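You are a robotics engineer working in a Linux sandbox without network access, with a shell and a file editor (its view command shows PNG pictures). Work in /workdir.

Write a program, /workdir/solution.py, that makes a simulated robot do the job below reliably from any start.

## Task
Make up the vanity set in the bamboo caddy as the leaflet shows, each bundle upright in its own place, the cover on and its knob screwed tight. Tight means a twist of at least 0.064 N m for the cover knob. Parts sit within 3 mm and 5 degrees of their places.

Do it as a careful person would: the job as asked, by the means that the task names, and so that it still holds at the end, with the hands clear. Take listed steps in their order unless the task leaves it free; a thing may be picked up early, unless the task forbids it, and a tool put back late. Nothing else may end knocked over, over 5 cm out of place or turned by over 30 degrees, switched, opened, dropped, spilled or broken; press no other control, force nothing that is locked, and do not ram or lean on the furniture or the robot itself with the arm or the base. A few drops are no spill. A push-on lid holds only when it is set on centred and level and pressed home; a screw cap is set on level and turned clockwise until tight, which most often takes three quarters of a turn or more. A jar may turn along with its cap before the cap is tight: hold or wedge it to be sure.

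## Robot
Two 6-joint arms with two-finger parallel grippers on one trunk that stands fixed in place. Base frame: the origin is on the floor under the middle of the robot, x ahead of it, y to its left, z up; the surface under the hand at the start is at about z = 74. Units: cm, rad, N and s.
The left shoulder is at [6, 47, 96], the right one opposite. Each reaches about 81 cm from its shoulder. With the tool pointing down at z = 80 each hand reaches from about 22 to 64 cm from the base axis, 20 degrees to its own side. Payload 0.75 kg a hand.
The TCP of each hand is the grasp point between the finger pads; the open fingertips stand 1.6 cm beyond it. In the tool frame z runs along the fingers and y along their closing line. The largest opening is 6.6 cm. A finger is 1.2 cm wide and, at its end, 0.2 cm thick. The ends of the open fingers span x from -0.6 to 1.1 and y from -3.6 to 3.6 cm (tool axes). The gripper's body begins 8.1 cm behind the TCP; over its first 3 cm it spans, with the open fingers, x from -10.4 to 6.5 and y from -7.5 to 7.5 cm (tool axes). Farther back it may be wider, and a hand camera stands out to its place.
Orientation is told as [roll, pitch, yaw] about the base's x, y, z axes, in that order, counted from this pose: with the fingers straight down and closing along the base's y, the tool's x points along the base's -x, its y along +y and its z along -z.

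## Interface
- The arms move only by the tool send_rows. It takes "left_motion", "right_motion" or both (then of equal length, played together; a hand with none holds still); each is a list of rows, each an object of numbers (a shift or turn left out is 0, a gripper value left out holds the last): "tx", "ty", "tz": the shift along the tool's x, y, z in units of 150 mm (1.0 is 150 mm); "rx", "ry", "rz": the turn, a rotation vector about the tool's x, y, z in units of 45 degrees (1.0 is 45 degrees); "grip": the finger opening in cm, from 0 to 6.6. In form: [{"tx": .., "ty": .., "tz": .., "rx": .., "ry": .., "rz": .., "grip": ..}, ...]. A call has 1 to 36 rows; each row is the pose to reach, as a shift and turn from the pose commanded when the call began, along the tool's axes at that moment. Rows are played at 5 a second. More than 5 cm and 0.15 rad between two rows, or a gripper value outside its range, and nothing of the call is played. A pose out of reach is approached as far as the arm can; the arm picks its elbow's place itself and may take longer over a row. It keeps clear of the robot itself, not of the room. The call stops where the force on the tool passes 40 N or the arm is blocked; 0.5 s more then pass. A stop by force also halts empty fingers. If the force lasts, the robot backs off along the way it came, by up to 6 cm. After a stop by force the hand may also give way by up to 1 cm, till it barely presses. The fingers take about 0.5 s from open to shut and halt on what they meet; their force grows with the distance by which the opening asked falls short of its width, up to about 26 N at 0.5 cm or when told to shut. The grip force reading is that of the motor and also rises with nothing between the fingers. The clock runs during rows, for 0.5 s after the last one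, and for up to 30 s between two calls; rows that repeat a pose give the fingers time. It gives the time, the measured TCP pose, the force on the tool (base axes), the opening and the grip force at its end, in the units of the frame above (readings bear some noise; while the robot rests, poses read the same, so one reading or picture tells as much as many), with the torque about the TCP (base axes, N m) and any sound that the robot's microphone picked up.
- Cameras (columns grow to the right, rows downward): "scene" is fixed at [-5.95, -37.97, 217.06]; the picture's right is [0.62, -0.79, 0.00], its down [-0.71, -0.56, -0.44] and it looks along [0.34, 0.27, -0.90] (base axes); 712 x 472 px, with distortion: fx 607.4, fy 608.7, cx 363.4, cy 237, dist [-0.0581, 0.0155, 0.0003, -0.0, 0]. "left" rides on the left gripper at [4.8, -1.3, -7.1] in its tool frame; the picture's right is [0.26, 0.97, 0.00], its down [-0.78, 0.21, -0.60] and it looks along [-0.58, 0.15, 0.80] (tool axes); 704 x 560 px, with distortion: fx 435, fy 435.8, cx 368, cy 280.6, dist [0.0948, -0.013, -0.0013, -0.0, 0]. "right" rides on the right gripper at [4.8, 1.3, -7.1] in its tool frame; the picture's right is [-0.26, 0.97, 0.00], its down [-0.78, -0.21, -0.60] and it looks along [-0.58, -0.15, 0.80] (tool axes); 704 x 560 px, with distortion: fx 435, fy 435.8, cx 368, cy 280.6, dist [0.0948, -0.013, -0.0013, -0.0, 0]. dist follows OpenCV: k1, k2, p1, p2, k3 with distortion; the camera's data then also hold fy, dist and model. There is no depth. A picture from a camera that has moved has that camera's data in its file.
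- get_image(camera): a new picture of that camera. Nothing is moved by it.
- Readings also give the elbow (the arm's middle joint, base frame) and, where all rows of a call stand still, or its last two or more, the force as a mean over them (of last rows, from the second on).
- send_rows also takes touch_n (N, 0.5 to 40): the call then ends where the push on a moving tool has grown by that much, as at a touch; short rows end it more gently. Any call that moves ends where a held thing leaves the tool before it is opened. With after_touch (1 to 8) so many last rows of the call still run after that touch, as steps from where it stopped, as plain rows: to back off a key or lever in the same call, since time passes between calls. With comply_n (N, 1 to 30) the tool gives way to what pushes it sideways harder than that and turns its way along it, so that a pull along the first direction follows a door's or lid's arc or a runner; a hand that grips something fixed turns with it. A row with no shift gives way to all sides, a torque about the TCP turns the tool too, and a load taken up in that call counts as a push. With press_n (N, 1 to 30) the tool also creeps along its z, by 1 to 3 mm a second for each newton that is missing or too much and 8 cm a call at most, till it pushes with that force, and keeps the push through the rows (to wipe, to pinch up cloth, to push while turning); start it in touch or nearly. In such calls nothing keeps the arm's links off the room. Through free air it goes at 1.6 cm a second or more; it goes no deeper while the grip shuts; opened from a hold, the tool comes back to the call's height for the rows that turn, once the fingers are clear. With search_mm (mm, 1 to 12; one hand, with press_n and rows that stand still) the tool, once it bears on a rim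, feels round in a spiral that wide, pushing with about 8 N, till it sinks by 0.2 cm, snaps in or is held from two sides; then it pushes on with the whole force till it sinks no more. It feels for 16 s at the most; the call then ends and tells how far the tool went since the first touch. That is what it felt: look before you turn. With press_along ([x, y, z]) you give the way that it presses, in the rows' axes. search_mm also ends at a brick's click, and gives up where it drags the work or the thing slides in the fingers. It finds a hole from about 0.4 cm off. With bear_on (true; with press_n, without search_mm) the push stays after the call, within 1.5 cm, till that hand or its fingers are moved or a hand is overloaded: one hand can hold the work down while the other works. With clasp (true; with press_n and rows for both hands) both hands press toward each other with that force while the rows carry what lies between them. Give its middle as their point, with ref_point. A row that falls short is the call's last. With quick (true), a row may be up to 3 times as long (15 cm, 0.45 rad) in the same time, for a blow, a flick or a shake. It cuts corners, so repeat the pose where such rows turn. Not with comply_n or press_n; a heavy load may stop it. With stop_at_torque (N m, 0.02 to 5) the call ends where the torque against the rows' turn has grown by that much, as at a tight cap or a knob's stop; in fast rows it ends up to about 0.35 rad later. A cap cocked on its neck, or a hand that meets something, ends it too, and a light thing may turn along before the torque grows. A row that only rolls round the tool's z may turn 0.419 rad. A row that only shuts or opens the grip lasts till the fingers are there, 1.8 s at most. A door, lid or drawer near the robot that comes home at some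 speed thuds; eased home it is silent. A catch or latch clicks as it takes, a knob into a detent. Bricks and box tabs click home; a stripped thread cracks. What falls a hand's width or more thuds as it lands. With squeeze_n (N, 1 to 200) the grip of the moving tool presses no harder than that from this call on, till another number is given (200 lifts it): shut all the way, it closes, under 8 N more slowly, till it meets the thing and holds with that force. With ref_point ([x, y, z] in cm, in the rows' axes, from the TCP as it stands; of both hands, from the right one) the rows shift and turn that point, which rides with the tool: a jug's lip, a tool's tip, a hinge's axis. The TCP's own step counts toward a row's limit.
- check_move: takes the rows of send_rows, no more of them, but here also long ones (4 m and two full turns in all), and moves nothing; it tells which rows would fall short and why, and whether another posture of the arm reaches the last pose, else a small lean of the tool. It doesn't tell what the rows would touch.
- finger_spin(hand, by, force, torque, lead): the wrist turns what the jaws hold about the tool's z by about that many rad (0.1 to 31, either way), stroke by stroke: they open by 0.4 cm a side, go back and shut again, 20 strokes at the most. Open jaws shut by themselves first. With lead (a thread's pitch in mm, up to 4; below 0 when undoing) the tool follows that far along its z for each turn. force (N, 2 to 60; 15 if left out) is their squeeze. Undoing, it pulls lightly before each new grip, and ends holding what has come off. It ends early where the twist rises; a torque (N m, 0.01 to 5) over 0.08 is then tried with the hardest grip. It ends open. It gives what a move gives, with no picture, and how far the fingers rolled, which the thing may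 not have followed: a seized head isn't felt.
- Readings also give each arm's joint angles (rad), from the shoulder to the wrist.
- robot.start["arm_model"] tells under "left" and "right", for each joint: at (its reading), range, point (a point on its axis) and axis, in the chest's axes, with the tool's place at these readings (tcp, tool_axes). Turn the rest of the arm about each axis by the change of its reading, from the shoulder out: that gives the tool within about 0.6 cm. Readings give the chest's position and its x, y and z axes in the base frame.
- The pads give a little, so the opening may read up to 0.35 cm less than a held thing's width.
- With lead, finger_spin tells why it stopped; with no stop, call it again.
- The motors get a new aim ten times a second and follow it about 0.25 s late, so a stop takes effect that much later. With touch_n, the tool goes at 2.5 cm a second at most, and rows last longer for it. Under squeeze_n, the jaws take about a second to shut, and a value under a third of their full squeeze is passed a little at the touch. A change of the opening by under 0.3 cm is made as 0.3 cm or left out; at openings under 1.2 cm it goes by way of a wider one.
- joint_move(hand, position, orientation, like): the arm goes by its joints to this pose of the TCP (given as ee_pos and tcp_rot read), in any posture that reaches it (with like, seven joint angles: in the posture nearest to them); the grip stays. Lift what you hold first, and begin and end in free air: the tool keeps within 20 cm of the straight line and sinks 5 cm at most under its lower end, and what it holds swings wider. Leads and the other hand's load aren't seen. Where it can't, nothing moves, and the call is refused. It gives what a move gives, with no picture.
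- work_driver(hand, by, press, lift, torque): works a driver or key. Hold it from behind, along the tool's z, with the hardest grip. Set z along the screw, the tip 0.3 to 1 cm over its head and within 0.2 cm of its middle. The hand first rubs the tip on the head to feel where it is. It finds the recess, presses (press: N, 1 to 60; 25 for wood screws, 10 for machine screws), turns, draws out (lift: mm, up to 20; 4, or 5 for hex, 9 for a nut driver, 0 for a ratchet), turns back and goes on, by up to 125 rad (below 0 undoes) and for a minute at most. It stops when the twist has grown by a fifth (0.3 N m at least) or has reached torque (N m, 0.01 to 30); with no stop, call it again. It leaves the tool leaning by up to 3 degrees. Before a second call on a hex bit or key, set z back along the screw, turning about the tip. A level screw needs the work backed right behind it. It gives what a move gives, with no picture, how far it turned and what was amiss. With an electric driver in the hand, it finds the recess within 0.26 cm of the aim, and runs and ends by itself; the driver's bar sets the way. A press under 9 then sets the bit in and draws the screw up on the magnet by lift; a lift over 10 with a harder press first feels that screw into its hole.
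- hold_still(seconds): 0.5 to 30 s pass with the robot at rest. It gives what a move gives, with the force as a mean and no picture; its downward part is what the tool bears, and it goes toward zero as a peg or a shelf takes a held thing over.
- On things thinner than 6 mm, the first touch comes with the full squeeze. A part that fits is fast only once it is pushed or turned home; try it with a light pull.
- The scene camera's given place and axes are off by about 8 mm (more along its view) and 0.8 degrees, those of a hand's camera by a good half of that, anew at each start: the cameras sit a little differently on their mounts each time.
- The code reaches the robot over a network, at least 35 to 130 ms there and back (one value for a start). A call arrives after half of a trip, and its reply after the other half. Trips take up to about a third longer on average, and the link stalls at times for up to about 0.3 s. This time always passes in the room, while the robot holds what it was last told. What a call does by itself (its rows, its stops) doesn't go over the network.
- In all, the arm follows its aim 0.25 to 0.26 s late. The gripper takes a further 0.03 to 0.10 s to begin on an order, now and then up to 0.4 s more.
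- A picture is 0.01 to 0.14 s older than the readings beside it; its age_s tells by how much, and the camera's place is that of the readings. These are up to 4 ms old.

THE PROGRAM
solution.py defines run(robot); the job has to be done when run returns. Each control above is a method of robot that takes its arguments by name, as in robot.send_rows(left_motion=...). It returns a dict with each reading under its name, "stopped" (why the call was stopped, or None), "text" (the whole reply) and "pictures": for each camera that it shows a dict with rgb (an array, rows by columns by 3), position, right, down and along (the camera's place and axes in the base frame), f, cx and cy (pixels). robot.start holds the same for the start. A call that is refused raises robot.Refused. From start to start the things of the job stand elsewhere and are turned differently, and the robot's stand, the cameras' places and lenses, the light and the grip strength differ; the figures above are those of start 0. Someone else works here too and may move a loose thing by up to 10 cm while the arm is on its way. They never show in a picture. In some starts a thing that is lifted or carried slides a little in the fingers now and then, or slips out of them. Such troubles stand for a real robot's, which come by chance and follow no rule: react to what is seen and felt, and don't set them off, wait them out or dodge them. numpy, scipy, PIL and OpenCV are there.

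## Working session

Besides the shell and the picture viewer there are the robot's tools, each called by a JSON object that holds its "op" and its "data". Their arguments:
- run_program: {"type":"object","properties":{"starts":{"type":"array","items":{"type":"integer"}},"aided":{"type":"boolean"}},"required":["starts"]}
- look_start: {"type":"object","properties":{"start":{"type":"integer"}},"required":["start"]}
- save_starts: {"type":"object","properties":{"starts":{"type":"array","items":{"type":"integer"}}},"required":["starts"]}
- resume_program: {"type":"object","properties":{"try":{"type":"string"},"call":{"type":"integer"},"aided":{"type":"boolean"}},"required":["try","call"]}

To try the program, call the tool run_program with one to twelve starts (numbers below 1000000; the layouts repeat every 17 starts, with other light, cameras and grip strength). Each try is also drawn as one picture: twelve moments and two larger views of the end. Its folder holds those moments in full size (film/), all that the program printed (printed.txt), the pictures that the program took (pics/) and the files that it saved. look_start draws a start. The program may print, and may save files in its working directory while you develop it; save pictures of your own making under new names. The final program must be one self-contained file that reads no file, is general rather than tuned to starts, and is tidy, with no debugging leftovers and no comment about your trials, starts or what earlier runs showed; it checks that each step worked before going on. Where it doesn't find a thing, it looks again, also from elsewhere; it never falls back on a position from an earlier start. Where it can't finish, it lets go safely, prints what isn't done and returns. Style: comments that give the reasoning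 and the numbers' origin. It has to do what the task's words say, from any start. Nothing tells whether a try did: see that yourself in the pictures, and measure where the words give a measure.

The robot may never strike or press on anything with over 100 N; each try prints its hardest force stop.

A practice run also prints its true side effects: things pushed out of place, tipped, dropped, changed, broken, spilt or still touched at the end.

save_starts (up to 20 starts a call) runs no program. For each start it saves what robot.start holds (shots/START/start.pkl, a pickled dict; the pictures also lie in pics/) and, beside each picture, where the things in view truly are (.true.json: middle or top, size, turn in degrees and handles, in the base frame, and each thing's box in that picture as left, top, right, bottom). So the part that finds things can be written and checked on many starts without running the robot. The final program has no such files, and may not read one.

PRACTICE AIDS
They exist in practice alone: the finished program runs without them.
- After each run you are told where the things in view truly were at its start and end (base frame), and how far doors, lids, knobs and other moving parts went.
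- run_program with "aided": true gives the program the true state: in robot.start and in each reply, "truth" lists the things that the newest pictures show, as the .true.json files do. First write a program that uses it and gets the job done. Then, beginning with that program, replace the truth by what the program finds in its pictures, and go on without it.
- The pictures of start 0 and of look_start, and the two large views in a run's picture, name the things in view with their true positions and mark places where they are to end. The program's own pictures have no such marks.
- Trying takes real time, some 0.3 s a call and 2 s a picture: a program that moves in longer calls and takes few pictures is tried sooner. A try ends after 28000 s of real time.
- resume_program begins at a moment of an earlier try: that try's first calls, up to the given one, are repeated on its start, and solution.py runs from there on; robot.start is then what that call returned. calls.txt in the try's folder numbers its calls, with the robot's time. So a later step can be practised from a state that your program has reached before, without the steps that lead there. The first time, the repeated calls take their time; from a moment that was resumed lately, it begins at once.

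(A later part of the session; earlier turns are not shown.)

```bash
cd /workdir && grep '@@' runs/027*/log.txt; sed -n '/== insert_div/,$p' runs/027*/log.txt | sed -E 's/ q2 [0-9.]+ lag\[[^]]*\]//; s/ M[-0-9.]+ gap [0-9.]+//; s/ +/ /g' | cut -c1-150 | head -75
```

```text
@@ IN
@@ IN
@@ the left divider sticks in its slots
@@ the left divider sticks in its slots
@@ the left divider sticks in its slots
@@ IN
== insert_divider left divider #44 t100
 #45 r n14 F[-6. -5. 1.] [-2.58 -0. 8.95] tilt(-0.1,-0.2) yaw -0.1 
 #46 l n16 F[-3. 1. 2.] [-15.85 -8.34 17.38] 
v003 #48 left ok0 B0.8 T94/0.82 B0.7 T94/0.80 d0.16/0 [-2.44 -0.01 8.97] tilt(-0.4,-0.2) yaw 0.1 | true [-2.41 -0.05 9. ] tilt 0 yaw 0
 #49 r n13 F[ 6. 6. -2.] [-2.51 -0.44 8. ] tilt(-0.1,-11.3) yaw -0.2 
 #50 r n3 F[ 3. 2. -3.] [-2.36 -0.56 7.93] tilt(-0.5,-11.3) yaw 0.2 
 #51 r n3 F[ 6. 5. -2.] [-2.43 -0.44 8.15] tilt(-0.2,-11.5) yaw -0.2 
v004 #53 left ok0 B0.8 T113/0.63 B0.7 T94/0.71 d0.02/0 [-2.44 -0.41 8.21] tilt(-0.1,-11.5) yaw -0.3 | true [-2.48 -0.36 8.3 ] tilt 12 yaw 0
 #54 r n3 F[-3. -1. 0.] [-2.37 -0.46 8.04] tilt(-0.2,-11.7) yaw 0.1 
 #55 r n3 F[-6. -6. 2.] [-2.47 -0.36 8.13] tilt(-0.0,-11.8) yaw 0.0 
 #56 r n3 F[1. 1. 1.] [-2.57 -0.54 8.13] tilt(0.0,-11.6) yaw 0.1 
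 #57 r n3 F[-0. 1. 2.] [-2.63 -0.63 8.13] tilt(0.3,-11.4) yaw 0.1 
 #58 r n3 F[-2. -2. 1.] [-2.55 -0.59 7.96] tilt(-0.0,-11.3) yaw -0.0 
 #59 r n4 F[1. 2. 1.] [-2.55 -0.53 7.55] tilt(0.0,-11.5) yaw -0.2 
 #60 r n3 F[1. 1. 2.] [-2.26 -0.62 7.07] tilt(-0.8,-12.0) yaw 0.5 
 #61 r n6 F[ 0. -0. 3.] [-2.4 -0.67 6.91] tilt(-0.2,-11.5) yaw 0.2 
 #62 r n8 F[-6. -5. 1.] [-2.31 -0.46 6.96] tilt(-0.1,-7.3) yaw -0.3 
 #63 r n9 F[-6. -6. 0.] [-2.36 -0.37 6.49] tilt(-0.2,-4.7) yaw -0.1 
 #64 r n10 F[-6. -7. 1.] [-2.49 -0.08 5.87] tilt(-0.1,-1.1) yaw -0.0 
v005 #66 left ok0 B0.8 T75/0.69 B0.7 T88/0.55 d0.05/1 [-2.5 -0.09 5.86] tilt(1.2,-1.1) yaw -0.2 | true [-2.51 -0.06 5.9 ] tilt 2 yaw 0
 #67 r n7 F[-6. -6. 1.] [-2.61 -0.08 4.83] tilt(0.0,0.1) yaw -0.1 
 #68 r n7 F[-6. -4. 4.] [-2.48 -0.12 3.79] tilt(-0.4,0.2) yaw 0.1 
v006 #70 left ok0 B0.8 T28/0.82 B0.7 T56/0.70 d0.04/0 [-2.48 -0.07 3.81] tilt(-0.7,0.3) yaw 0.0 | true [-2.51 -0.06 3.9 ] tilt 0 yaw 0
 #71 r n1 F[-4. -5. -1.] [-2.49 0.02 3.92] tilt(-0.7,-0.0) yaw 0.1 
@@ IN
 #72 r n13 F[ 2. 1. -2.] [-2.53 0.01 8.43] tilt(-0.9,0.2) yaw 0.3 
== insert_divider left divider #72 t140
 #73 r n3 F[ 8. 7. -1.] [-2.56 0.05 8.65] tilt(-0.2,-0.3) yaw 0.1 
v007 #75 left ok0 B0.8 T103/0.80 B0.7 T95/0.64 d0.06/1 [-2.56 0.05 8.68] tilt(0.1,-0.6) yaw 0.1 | true [-2.51 -0.06 8.6 ] tilt 1 yaw 0
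 #76 r n12 F[ 6. 6. -2.] [-2.48 -0.44 8.18] tilt(-0.0,-11.4) yaw -0.2 
v008 #78 left ok2 B0.8 T94/0.68 B0.7 T112/0.58 d0.05/1 [-2.5 -0.47 8.15] tilt(-0.0,-10.8) yaw -0.1 | true [-2.45 -0.56 8.1 ] tilt 11 yaw 0
 #79 r n3 F[ 6. 5. -1.] [-2.55 -0.65 7.89] tilt(-0.3,-11.5) yaw 0.4 
 #80 r n3 F[ 4. 5. -2.] [-2.52 -0.72 7.86] tilt(0.0,-11.5) yaw 0.2 
 #81 r n3 F[-4. -5. 2.] [-2.5 -0.71 7.85] tilt(-0.0,-11.4) yaw -0.1 
 #82 r n3 F[-6. -4. 0.] [-2.56 -0.53 8.16] tilt(0.2,-11.6) yaw -0.0 
 #83 r n3 F[-5. -5. -0.] [-2.55 -0.54 8.1 ] tilt(0.1,-11.6) yaw 0.0 
 #84 r n6 F[0. 2. 2.] [-2.6 -0.54 7.63] tilt(0.5,-11.6) yaw -0.2 
 #85 r n3 F[4. 2. 3.] [-2.24 -0.77 6.91] tilt(-0.4,-11.3) yaw 0.3 
 #86 r n3 F[-1. -3. 1.] [-2.42 -0.61 6.87] tilt(-0.1,-11.3) yaw -0.3 
 #87 r n8 F[-5. -5. -0.] [-2.46 -0.57 7.06] tilt(-0.1,-7.1) yaw -0.1 
 #88 r n9 F[-7. -5. 0.] [-2.46 -0.34 6.52] tilt(-0.0,-4.7) yaw -0.1 
 #89 r n10 F[-7. -6. 1.] [-2.47 -0.11 6. ] tilt(0.0,-1.5) yaw -0.3 
v009 #91 left ok0 B0.8 T74/0.68 B0.6 T110/0.54 d0.06/1 [-2.5 -0.12 5.99] tilt(1.1,-2.3) yaw -0.2 | true [-2.5 -0.16 5.9 ] tilt 3 yaw -1
 #92 r n8 F[-6. -6. 1.] [-2.54 -0.01 4.92] tilt(0.1,-0.2) yaw 0.1 
 #93 r n7 F[-4. -3. 3.] [-2.47 -0.04 3.85] tilt(-0.2,0.1) yaw -0.1 
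v010 #95 left ok0 B0.8 T42/0.83 B0.7 T67/0.66 d0.03/0 [-2.48 -0.07 3.86] tilt(-0.2,-0.3) yaw 0.3 | true [-2.52 0.04 3.9 ] tilt 0 yaw -1
 #96 r n1 F[-2. -3. -0.] [-2.47 -0.1 3.92] tilt(-0.3,-0.2) yaw 0.4 
@@ IN
 #97 r n13 F[ 0. -1. -2.] [-2.53 -0.14 8.64] tilt(-0.3,-0.1) yaw 0.6 
== insert_divider left divider #97 t172
 #98 r n3 F[ 6. 6. -0.] [-2.62 -0.03 8.82] tilt(0.0,-0.1) yaw 0.1 
v011 #100 left ok1 B0.8 T102/0.76 B0.7 T114/0.65 d0.03/0 [-2.63 0.01 8.82] tilt(0.1,0.1) yaw -0.1 | true [-2.62 0.03 8.9 ] tilt 1 yaw -1
 #101 r n13 F[ 4. 4. -1.] [-2.38 -0.47 8.13] tilt(-0.2,-11.1) yaw -0.3 
v012 #103 left ok2 B0.8 T114/0.73 B0.6 T121/0.64 d0.04/0 [-2.4 -0.45 8.1 ] tilt(-0.0,-11.2) yaw 0.1 | true [-2.47 -0.46 8.2 ] tilt 11 yaw -1
 #104 r n3 F[ 7. 6. -2.] [-2.56 -0.48 8.14] tilt(-0.0,-11.6) yaw 0.1 
 #105 r n3 F[ 6. 6. -1.] [-2.55 -0.48 8.14] tilt(0.0,-11.6) yaw -0.1 
 #106 r n3 F[-2. -2. 1.] [-2.55 -0.66 7.95] tilt(0.2,-11.4) yaw 0.3 
 #107 r n3 F[2. 2. 1.] [-2.73 -0.41 8.08] tilt(0.3,-11.6) yaw -0.1 
 #108 r n3 F[ 6. 5. -2.] [-2.48 -0.56 7.81] tilt(-0.1,-11.4) yaw 0.1 
 #109 r n4 F[1. 0. 2.] [-2.52 -0.58 7.67] tilt(0.1,-11.5) yaw 0.0 
 #110 r n3 F[3. 2. 2.] [-2.25 -0.73 7.11] tilt(-0.5,-11.3) yaw 0.4 
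 #111 r n3 F[-2. -2. 2.] [-2.29 -0.64 6.91] tilt(-0.4,-11.4) yaw 0.1 
 #112 r n8 F[-5. -6. 1.] [-2.29 -0.43 7. ] tilt(-0.0,-7.0) yaw -0.4 
 #113 r n8 F[-4. -4. 0.] [-2.42 -0.34 6.71] tilt(-0.1,-4.9) yaw -0.3 
 #114 r n10 F[-7. -7. 1.] [-2.48 -0.12 5.9 ] tilt(-0.2,-1.1) yaw -0.0 
v013 #116 left ok0 B0.8 T70/0.73 B0.7 T104/0.48 d0.09/1 [-2.51 -0.14 5.96] tilt(1.2,-1.3) yaw -0.3 | true [-2.51 -0.06 6. ] tilt 2 yaw -1
 #117 r n7 F[-7. -7. -0.] [-2.57 -0.11 5.02] tilt(0.1,-0.0) yaw 0.1 
 #118 r n8 F[-6. -5. 4.] [-2.48 0. 3.95] tilt(-0.2,0.2) yaw -0.0 
v014 #120 left ok0 B0.8 T37/0.84 B0.7 T94/0.48 d0.06/1 [-2.48 -0.01 3.91] tilt(-0.7,0.4) yaw -0.1 | true [-2.52 0.04 3.9 ] tilt 1 yaw -1
 #121 r n1 F[-5. -5. 0.] [-2.62 0.11 4.6 ] tilt(-0.7,0.2) yaw 0.1 
@@ the left divider sticks in its slots
 #122 r n12 F[-2. -1. -2.] [-2.75 0.12 8.85] tilt(-0.5,0.4) yaw 0.2 
== insert_divider left divider #122 t202
 #123 r n3 F[ 7. 6. -2.] [-2.56 -0.06 8.77] tilt(-0.1,0.1) yaw 0.1 
v015 #125 left ok0 B0.8 T108/0.74 B0.7 T87/0.77 d0.11/3 [-2.46 -0.04 8.76] tilt(-2.8,0.1) yaw -0.1 | true [-2.51 -0.06 8.7 ] tilt 3 yaw 0
```

```bash
cd /workdir && ls && wc -l src/* dev/*.py && cat src/10_geometry.py src/20_shapes.py src/25_things.py
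```

```text
dev
pics
runs
shots
solution.py
src
start0
   109 src/10_geometry.py
   124 src/20_shapes.py
   120 src/25_things.py
   273 src/30_vision.py
   162 src/35_search.py
   166 src/40_arm.py
   140 src/45_motion.py
    72 src/50_room.py
   210 src/55_cell.py
    96 src/60_survey.py
   123 src/62_seek.py
   192 src/70_plan.py
   305 src/80_skills.py
    95 src/90_job.py
    49 dev/aid.py
    82 dev/b.py
    33 dev/base0.py
     4 dev/build.py
    66 dev/cmp.py
    22 dev/e1.py
    25 dev/e2.py
    17 dev/e3.py
    31 dev/e4.py
    43 dev/e5.py
    13 dev/e6.py
    20 dev/e7.py
     7 dev/e8.py
     6 dev/ed.py
    85 dev/fake.py
    37 dev/fit_arm.py
    34 dev/fit_board.py
    35 dev/fit_fingers.py
    39 dev/fit_things.py
    32 dev/geo0.py
    20 dev/kin0.py
    24 dev/lagfit.py
    35 dev/lib.py
    71 dev/models.py
    13 dev/mont.py
    17 dev/plan_test.py
     9 dev/sh.py
    12 dev/show_board.py
    53 dev/trace.py
  3121 total
from collections import namedtuple
from contextlib import suppress
from copy import copy
from functools import lru_cache
from itertools import permutations, product

import cv2
import numpy as np
from scipy.spatial import ConvexHull
from scipy.spatial.transform import Rotation

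# ---------------------------------------------------------------------------
# Poses. A pose is a 4x4 matrix; a twist is (shift in cm, rotation vector).
# ---------------------------------------------------------------------------

X, Y, Z = range(3)
UP = np.array([0.0, 0.0, 1.0])


def unit(v):
    v = np.asarray(v, float)
    return v / np.maximum(np.linalg.norm(v, axis=-1, keepdims=True), 1e-12)


def length(v):
    return np.linalg.norm(v, axis=-1)


def turn(vector):
    vector = np.array(vector, float)
    return cv2.Rodrigues(vector)[0] if vector.ndim == 1 else Rotation.from_rotvec(vector).as_matrix()


def turn_of(matrix):
    return Rotation.from_matrix(matrix).as_rotvec()


def swing(start, end):
    """The smallest rotation that takes one direction to another."""
    start, end = unit(start), unit(end)
    return turn(unit(np.cross(start, end)) * np.arccos(np.clip(start @ end, -1, 1)))


def pose(position=(0, 0, 0), axes=np.eye(3)):
    position, axes = np.asarray(position, float), np.asarray(axes, float)
    result = np.zeros(np.broadcast_shapes(position.shape[:-1], axes.shape[:-2]) + (4, 4))
    result[..., :3, :3], result[..., :3, 3], result[..., 3, 3] = axes, position, 1
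    return result


def hinge(axis, angle, position=(0, 0, 0)):
    """The pose at a position that is turned about x, y or z; many angles give many poses."""
    angle = np.asarray(angle, float)
    a, b = (axis + 1) % 3, (axis + 2) % 3
    axes = np.zeros(angle.shape + (3, 3))
    axes[..., axis, axis] = 1
    axes[..., a, a] = axes[..., b, b] = np.cos(angle)
    axes[..., b, a], axes[..., a, b] = np.sin(angle), -np.sin(angle)
    return pose(position, axes)


def inverse(a):
    back = np.swapaxes(a[..., :3, :3], -1, -2)
    return pose(-(back @ a[..., :3, 3:])[..., 0], back)


def carry(a, points):
    """Points given in the frame a, in the frame around it; many poses give many sets."""
    shift = a[:3, 3] if a.ndim == 2 else a[..., None, :3, 3]
    return np.asarray(points) @ np.swapaxes(a[..., :3, :3], -1, -2) + shift


def nudge(a, twist):
    """The pose a, shifted and turned along its own axes."""
    return a @ pose(twist[..., :3], turn(twist[..., 3:]))


def twist_between(a, b):
    """The twist for which nudge(a, twist) is b."""
    step = inverse(a) @ b
    return np.concatenate([step[..., :3, 3], turn_of(step[..., :3, :3])], -1)


def adjoint(a):
    """The matrix that takes a twist along the axes of a to the frame around it."""
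    axes = a[..., :3, :3]
    result = np.zeros(a.shape[:-2] + (6, 6))
    result[..., :3, :3] = result[..., 3:, 3:] = axes
    result[..., :3, 3:] = np.cross(a[..., :3, 3:], axes, axis=-2)
    return result


def shifted(a, shift):
    """The pose a, shifted along the axes around it."""
    return pose(a[..., :3, 3] + shift, a[..., :3, :3])


def raised(a, height):
    return shifted(a, height * UP)


def between(a, b, shares):
    """Poses on the straight way from a to b."""
    return nudge(a, np.outer(shares, twist_between(a, b)))


def spread_of(*deviations):
    """A covariance from standard deviations."""
    return np.diag(np.hstack(deviations) ** 2)


# ---------------------------------------------------------------------------
# Shapes: unions of convex solids, which a ray caster can trace.
# ---------------------------------------------------------------------------

# Colours of upward faces in a hand camera's picture. Only their ratios are
# used, so exposure and colour cast drop out.
COLOURS = {
    "table": (143, 145, 142), "mat": (74, 80, 85), "beech": (150, 128, 95),
    "bamboo": (140, 108, 62), "label": (55, 110, 88), "block": (105, 80, 57),
    "walnut": (77, 56, 44), "pink": (185, 98, 128), "pink tips": (135, 95, 108),
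    "pink sticks": (115, 63, 78), "black": (42, 42, 43), "sticks": (103, 87, 70),
    "white": (228, 226, 232), "blue": (58, 98, 172), "steel": (185, 185, 185),
    "robot": (34, 32, 31), "paper": (200, 198, 192), "clear": (135, 145, 147),
}
MATERIAL = {name: number for number, name in enumerate(COLOURS)}
PALETTE = np.array(list(COLOURS.values()), float)


class Solid:
    """The convex hull of some points."""

    def __init__(self, points, material, traced=True):
        self.points = np.array(points, float)
        self.material = MATERIAL[material]
        hull = ConvexHull(self.points)
        _, first, face = np.unique(hull.equations.round(5), axis=0,
                                   return_index=True, return_inverse=True)
        self.normals = hull.equations[first, :3].astype(np.float32)
        self.offsets = -hull.equations[first, 3].astype(np.float32)
        self.middle = (self.points.min(0) + self.points.max(0)) / 2
        self.radius = np.linalg.norm(self.points - self.middle, axis=1).max()
        self.edges = []
        for i, others in enumerate(hull.neighbors if traced else ()):
            for k, j in enumerate(others):
                if i < j and face[i] != face[j]:
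                    a, b = np.delete(hull.simplices[i], k)
                    self.edges.append((a, b, hull.equations[i, :3], hull.equations[j, :3]))


def box(xs, ys, zs, material, traced=True):
    return Solid([(x, y, z) for x in xs for y in ys for z in zs], material, traced)


def lathe(profile, material, sides=24):
    """A convex turned solid from (radius, height) pairs."""
    angles = np.arange(sides) * 2 * np.pi / sides
    return Solid([(r * np.cos(a), r * np.sin(a), z) for r, z in profile for a in angles], material)


class Shape:
    """Solids in one frame, with points strewn along their edges. Unless creased, only its outline shows."""

    def __init__(self, solids, spacing=0.2, creased=True, roughness=0.0):
        self.solids, self.creased, self.roughness = solids, creased, roughness
        self.corners = np.vstack([s.points for s in solids])
        rows, base = [], 0
        for solid in solids:
            for a, b, n1, n2 in solid.edges:
                span = length(solid.points[a] - solid.points[b])
                # Long edges get their points more thinly, or they would outvote the rest.
                count = max(1, int(round(min(span, 3 * np.sqrt(span)) / spacing)))
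                rows += [(base + a, base + b, (i + 0.5) / count, *n1, *n2, solid.material)
                         for i in range(count)]
            base += len(solid.points)
        rows = np.array(rows).reshape(-1, 10)
        rows = rows[np.random.default_rng(0).permutation(len(rows))]
        self.ends, self.share = rows[:, :2].astype(int), rows[:, 2:3]
        start, end = self.corners[self.ends[:, 0]], self.corners[self.ends[:, 1]]
        self.points = start + (end - start) * self.share
        self.tangents = unit(end - start)
        self.faces = rows[:, 3:9].reshape(-1, 2, 3)
        self.materials = rows[:, 9].astype(int)


def trace(things, eye, rays):
    """Follow unit rays from the eye through [(shape, pose)].

    Gives, for each ray, the distance, material and normal of the first opaque
    face, the number and summed light of the clear walls before it, and the index of the thing hit.
    """
    count = len(rays)
    depth = np.full(count, 1e4)
    material = np.full(count, MATERIAL["table"])
    normal = np.tile(UP, (count, 1))
    owner = np.full(count, -1)
    clear = []
    for index, (shape, place) in enumerate(things):
        origin = (eye - place[:3, 3]) @ place[:3, :3]
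        local = (rays @ place[:3, :3]).astype(np.float32)
        for solid in shape.solids:
            offset = solid.middle - origin
            near = np.flatnonzero(local @ offset > np.sqrt(max(offset @ offset - solid.radius ** 2, 0))
                                  if offset @ offset > solid.radius ** 2 else np.ones(count))
            if not len(near):
                continue
            slope = local[near] @ solid.normals.T
            slope[np.abs(slope) < 1e-7] = 1e-7
            cut = (solid.offsets - solid.normals @ origin.astype(np.float32)) / slope
            entries = np.where(slope < 0, cut, -1e9)
            enter = entries.max(1)
            hit = (enter < np.where(slope > 0, cut, 1e9).min(1)) & (enter > 0)
            if solid.material == MATERIAL["clear"]:
                rise = solid.normals[entries[hit].argmax(1)] @ place[2, :3]
                clear.append((near[hit], enter[hit], 0.74 + 0.26 * rise))
                continue
            hit &= enter < depth[near]
            which = near[hit]
            depth[which], material[which], owner[which] = enter[hit], solid.material, index
            normal[which] = solid.normals[entries[hit].argmax(1)] @ place[:3, :3].T
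    layers = np.zeros((count, 2))
    for which, enter, light in clear:
        layers[which] += np.c_[np.ones(len(which)), light] * (enter < depth[which])[:, None]
    return depth, material, normal, layers, owner


def shade(material, normal, layers):
    """The colour that a traced ray should show: light comes from above."""
    light = np.where(material == MATERIAL["robot"], 1.0, 0.62 + 0.38 * normal[:, 2])
    colour = PALETTE[material] * light[:, None]
    walls, glow = layers[:, :1], layers[:, 1:]
    through = 0.73 ** walls
    return colour * through + PALETTE[MATERIAL["clear"]] * glow / np.maximum(walls, 1) * (1 - through)


# ---------------------------------------------------------------------------
# The kit and the hand. Sizes are measured in the hand cameras' pictures.
#
# All places are given in the caddy's frame: the origin is on the mat under the
# caddy's middle, x runs along the caddy to the robot's right, y away from it.
# ---------------------------------------------------------------------------

TABLE_TOP = -0.9
MAT_HEIGHT = 74 - TABLE_TOP  # in the base frame
LEAFLET_HALF, LEAFLET_LEAN = np.array([21.0, 14.85, 0.1]), np.radians(60)  # an A3 card on a stand
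BOARD_MIDDLE, BOARD_HALF = np.array([0.0, 1.0]), np.array([28.0, 15.0])
CADDY_FLOOR, CADDY_SHOULDER, CADDY_RIM = 0.6, 3.15, 3.98
SLOTS = (-2.5, 2.5)
THREAD, PITCH = 0.6, 0.1  # how far the knob sinks as it is screwed on, in all and in one turn
HOLDERS = ((15.0, 5.0), (21.0, 5.0))
HOLDER_FLOOR, HOLDER_RIM = 0.3, 1.49
HOLDER_PLACES = [pose((x, y, HOLDER_FLOOR + 3.3)) for x, y in HOLDERS]
SIDES = (-1, 1)


def board_shape():
    """The board with its mat, the two holders and the caddy in its corner blocks."""
    solids = [box((-28, 28), (-14, 16), (TABLE_TOP, -0.19), "beech"),
              box((-27.6, 27.6), (-13.6, 15.6), (-0.2, 0), "mat"),
              box((-7.4, 7.4), (-2.2, 2.2), (0, CADDY_FLOOR), "bamboo"),
              box((-2.5, 2.5), (-2.92, -2.9), (1.24, 2.66), "label")]
    lip = [(7.4, 2.2, CADDY_SHOULDER), (7.75, 2.54, CADDY_SHOULDER), (7.75, 2.54, 3.76),
           (7.58, 2.38, CADDY_RIM), (7.4, 2.2, CADDY_RIM)]
    flare = [(0.24, 3.6), (0.55, 3.6), (0.41, CADDY_RIM), (0.57, CADDY_RIM)]
    for a in SIDES:
        solids += [box((-8.1, 8.1), (a * 2.2, a * 2.9), (0, CADDY_SHOULDER), "bamboo"),
                   box((a * 7.4, a * 8.1), (-2.2, 2.2), (0, CADDY_SHOULDER), "bamboo"),
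                   Solid([(b * x, a * y, z) for b in SIDES for x, y, z in lip], "bamboo"),
                   Solid([(a * x, b * y, z) for b in SIDES for x, y, z in lip], "bamboo")]
        for x, y in HOLDERS:
            solids += [box((x + a * 0.4, x + a * 1.1), (y - 2.8, y + 2.8), (0, HOLDER_RIM), "block"),
                       box((x - 0.4, x + 0.4), (y + a * 2.37, y + a * 2.8), (0, HOLDER_RIM), "block")]
        for b in SIDES:
            solids += [box((a * 8.18, a * 8.76), (b * 1.58, b * 3.56), (0, 0.93), "block"),
                       box((a * 6.77, a * 8.18), (b * 2.98, b * 3.56), (0, 0.93), "block")]
            for x in SLOTS:
                rib = (a * 1.8, a * 2.2)
                solids += [box((x + b * 0.24, x + b * 0.55), rib, (CADDY_FLOOR, 3.6), "bamboo"),
                           Solid([(x + b * u, y, z) for y in rib for u, z in flare], "bamboo")]
    return Shape(solids)


BOARD = board_shape()
TABLE = Shape([box((-150, 150), (-150, 150), (-5, TABLE_TOP), "table", traced=False)])
LEAFLET = Shape([box(*np.outer(LEAFLET_HALF, SIDES), "paper")], 0.15)


def swab_shape(band, sticks, tips):
    solids = [lathe([(1.79, -1.34), (1.79, 1.34)], band)]
    for a in SIDES:
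        solids += [lathe([(1.77, a * 1.34), (1.77, a * 2.5)], sticks),
                   lathe([(1.79, a * 2.5), (1.79, a * 3.4), (1.65, a * 3.68)], tips)]
    return Shape(solids, roughness=0.09)


def pad_shape():
    return Shape([lathe([(1.87, -1.23), (1.87, 1.23)], "blue")]
                 + [lathe([(1.86, a * 1.23), (1.86, a * 3.42)], "white") for a in SIDES])


def knob_shape():
    return Shape([lathe([(0.9, -1.3), (0.9, -0.76)], "walnut", 16),
                  lathe([(0.6, -0.76), (0.6, -0.5)], "walnut", 16),
                  lathe([(0.6, -0.5), (1.38, -0.16), (1.38, 0.94), (1.09, 1.27)], "walnut")], 0.12)


STUD_WIDTH = 0.58
STUD = lathe([(STUD_WIDTH / 2, 2.9), (STUD_WIDTH / 2, 3.9)], "steel", 12)
STUD.edges = []  # it mirrors light and dark, so it is sought as a patch


def cover_shape():
    """Thin sheets just inside the rounded edges. The lower rim drowns in its own shadow."""
    sheets = [box((-8.05, 8.05), (-2.85, 2.85), (2.85, 2.87), "clear")]
    for a in SIDES:
        sheets += [box((-8.05, 8.05), (a * 2.84, a * 2.85), (-2.7, 2.85), "clear"),
                   box((a * 8.04, a * 8.05), (-2.84, 2.84), (-2.7, 2.85), "clear")]
    # Each edge is traced once: the top's outline, and the corners of the long walls.
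    sheets[0].edges = [e for e in sheets[0].edges if sheets[0].points[list(e[:2]), 2].min() > 2.86]
    for wall in sheets[1::2]:
        wall.edges = [e for e in wall.edges if np.ptp(wall.points[list(e[:2]), 2]) and abs(wall.points[e[0], 1]) > 2.845]
    for wall in sheets[2::2]:
        wall.edges = []
    return Shape(sheets + [STUD])


def finger_corners(side, gap, back, grown=0.0):
    """A finger's cross-sections at its tip and back (cm) behind it; it tapers evenly."""
    tip = np.array([(0.875, 0), (-0.175, 0), (0.875, 0.03), (-0.175, 0.03)])
    taper = np.array([(0.1, 0.094), (-0.346, 0.094), (0.182, 0.486), (-0.34, 0.486)])
    outward = grown * np.array([(1, -1), (-1, -1), (1, 1), (-1, 1)])
    return np.array([(x, side * (gap / 2 + y), 1.6 - depth + grown)
                     for depth in (0, back) for x, y in tip + depth * taper + outward])


def finger_shape(gap):
    """The last 3.6 cm of the fingers, whose outlines tell where the camera sits."""
    fingers = [Solid(finger_corners(side, gap, 3.6), "robot") for side in SIDES]
    for finger in fingers:
        finger.edges = [edge for edge in finger.edges if min(edge[:2]) < 4]  # they go on at the back
    return Shape(fingers, 0.1)


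@lru_cache(maxsize=8)
def hand_shape(gap):
    """The hand as something that hides things, a little larger than it is."""
    solids = [box((-3.5, 3.2), (-7, 7), (-13, -8.1), "robot", traced=False),
              box((-10.4, -3), (-2.5, 2.5), (-14, -8.1), "robot", traced=False)]
    for side in SIDES:
        solids += [Solid(finger_corners(side, gap, 7.2, 0.06), "robot", traced=False),
                   box((-2.9, 1.9), (side * (gap / 2 + 0.5), side * (gap / 2 + 4.4)), (-8.1, -4.5),
                       "robot", traced=False)]
    return Shape(solids)
```

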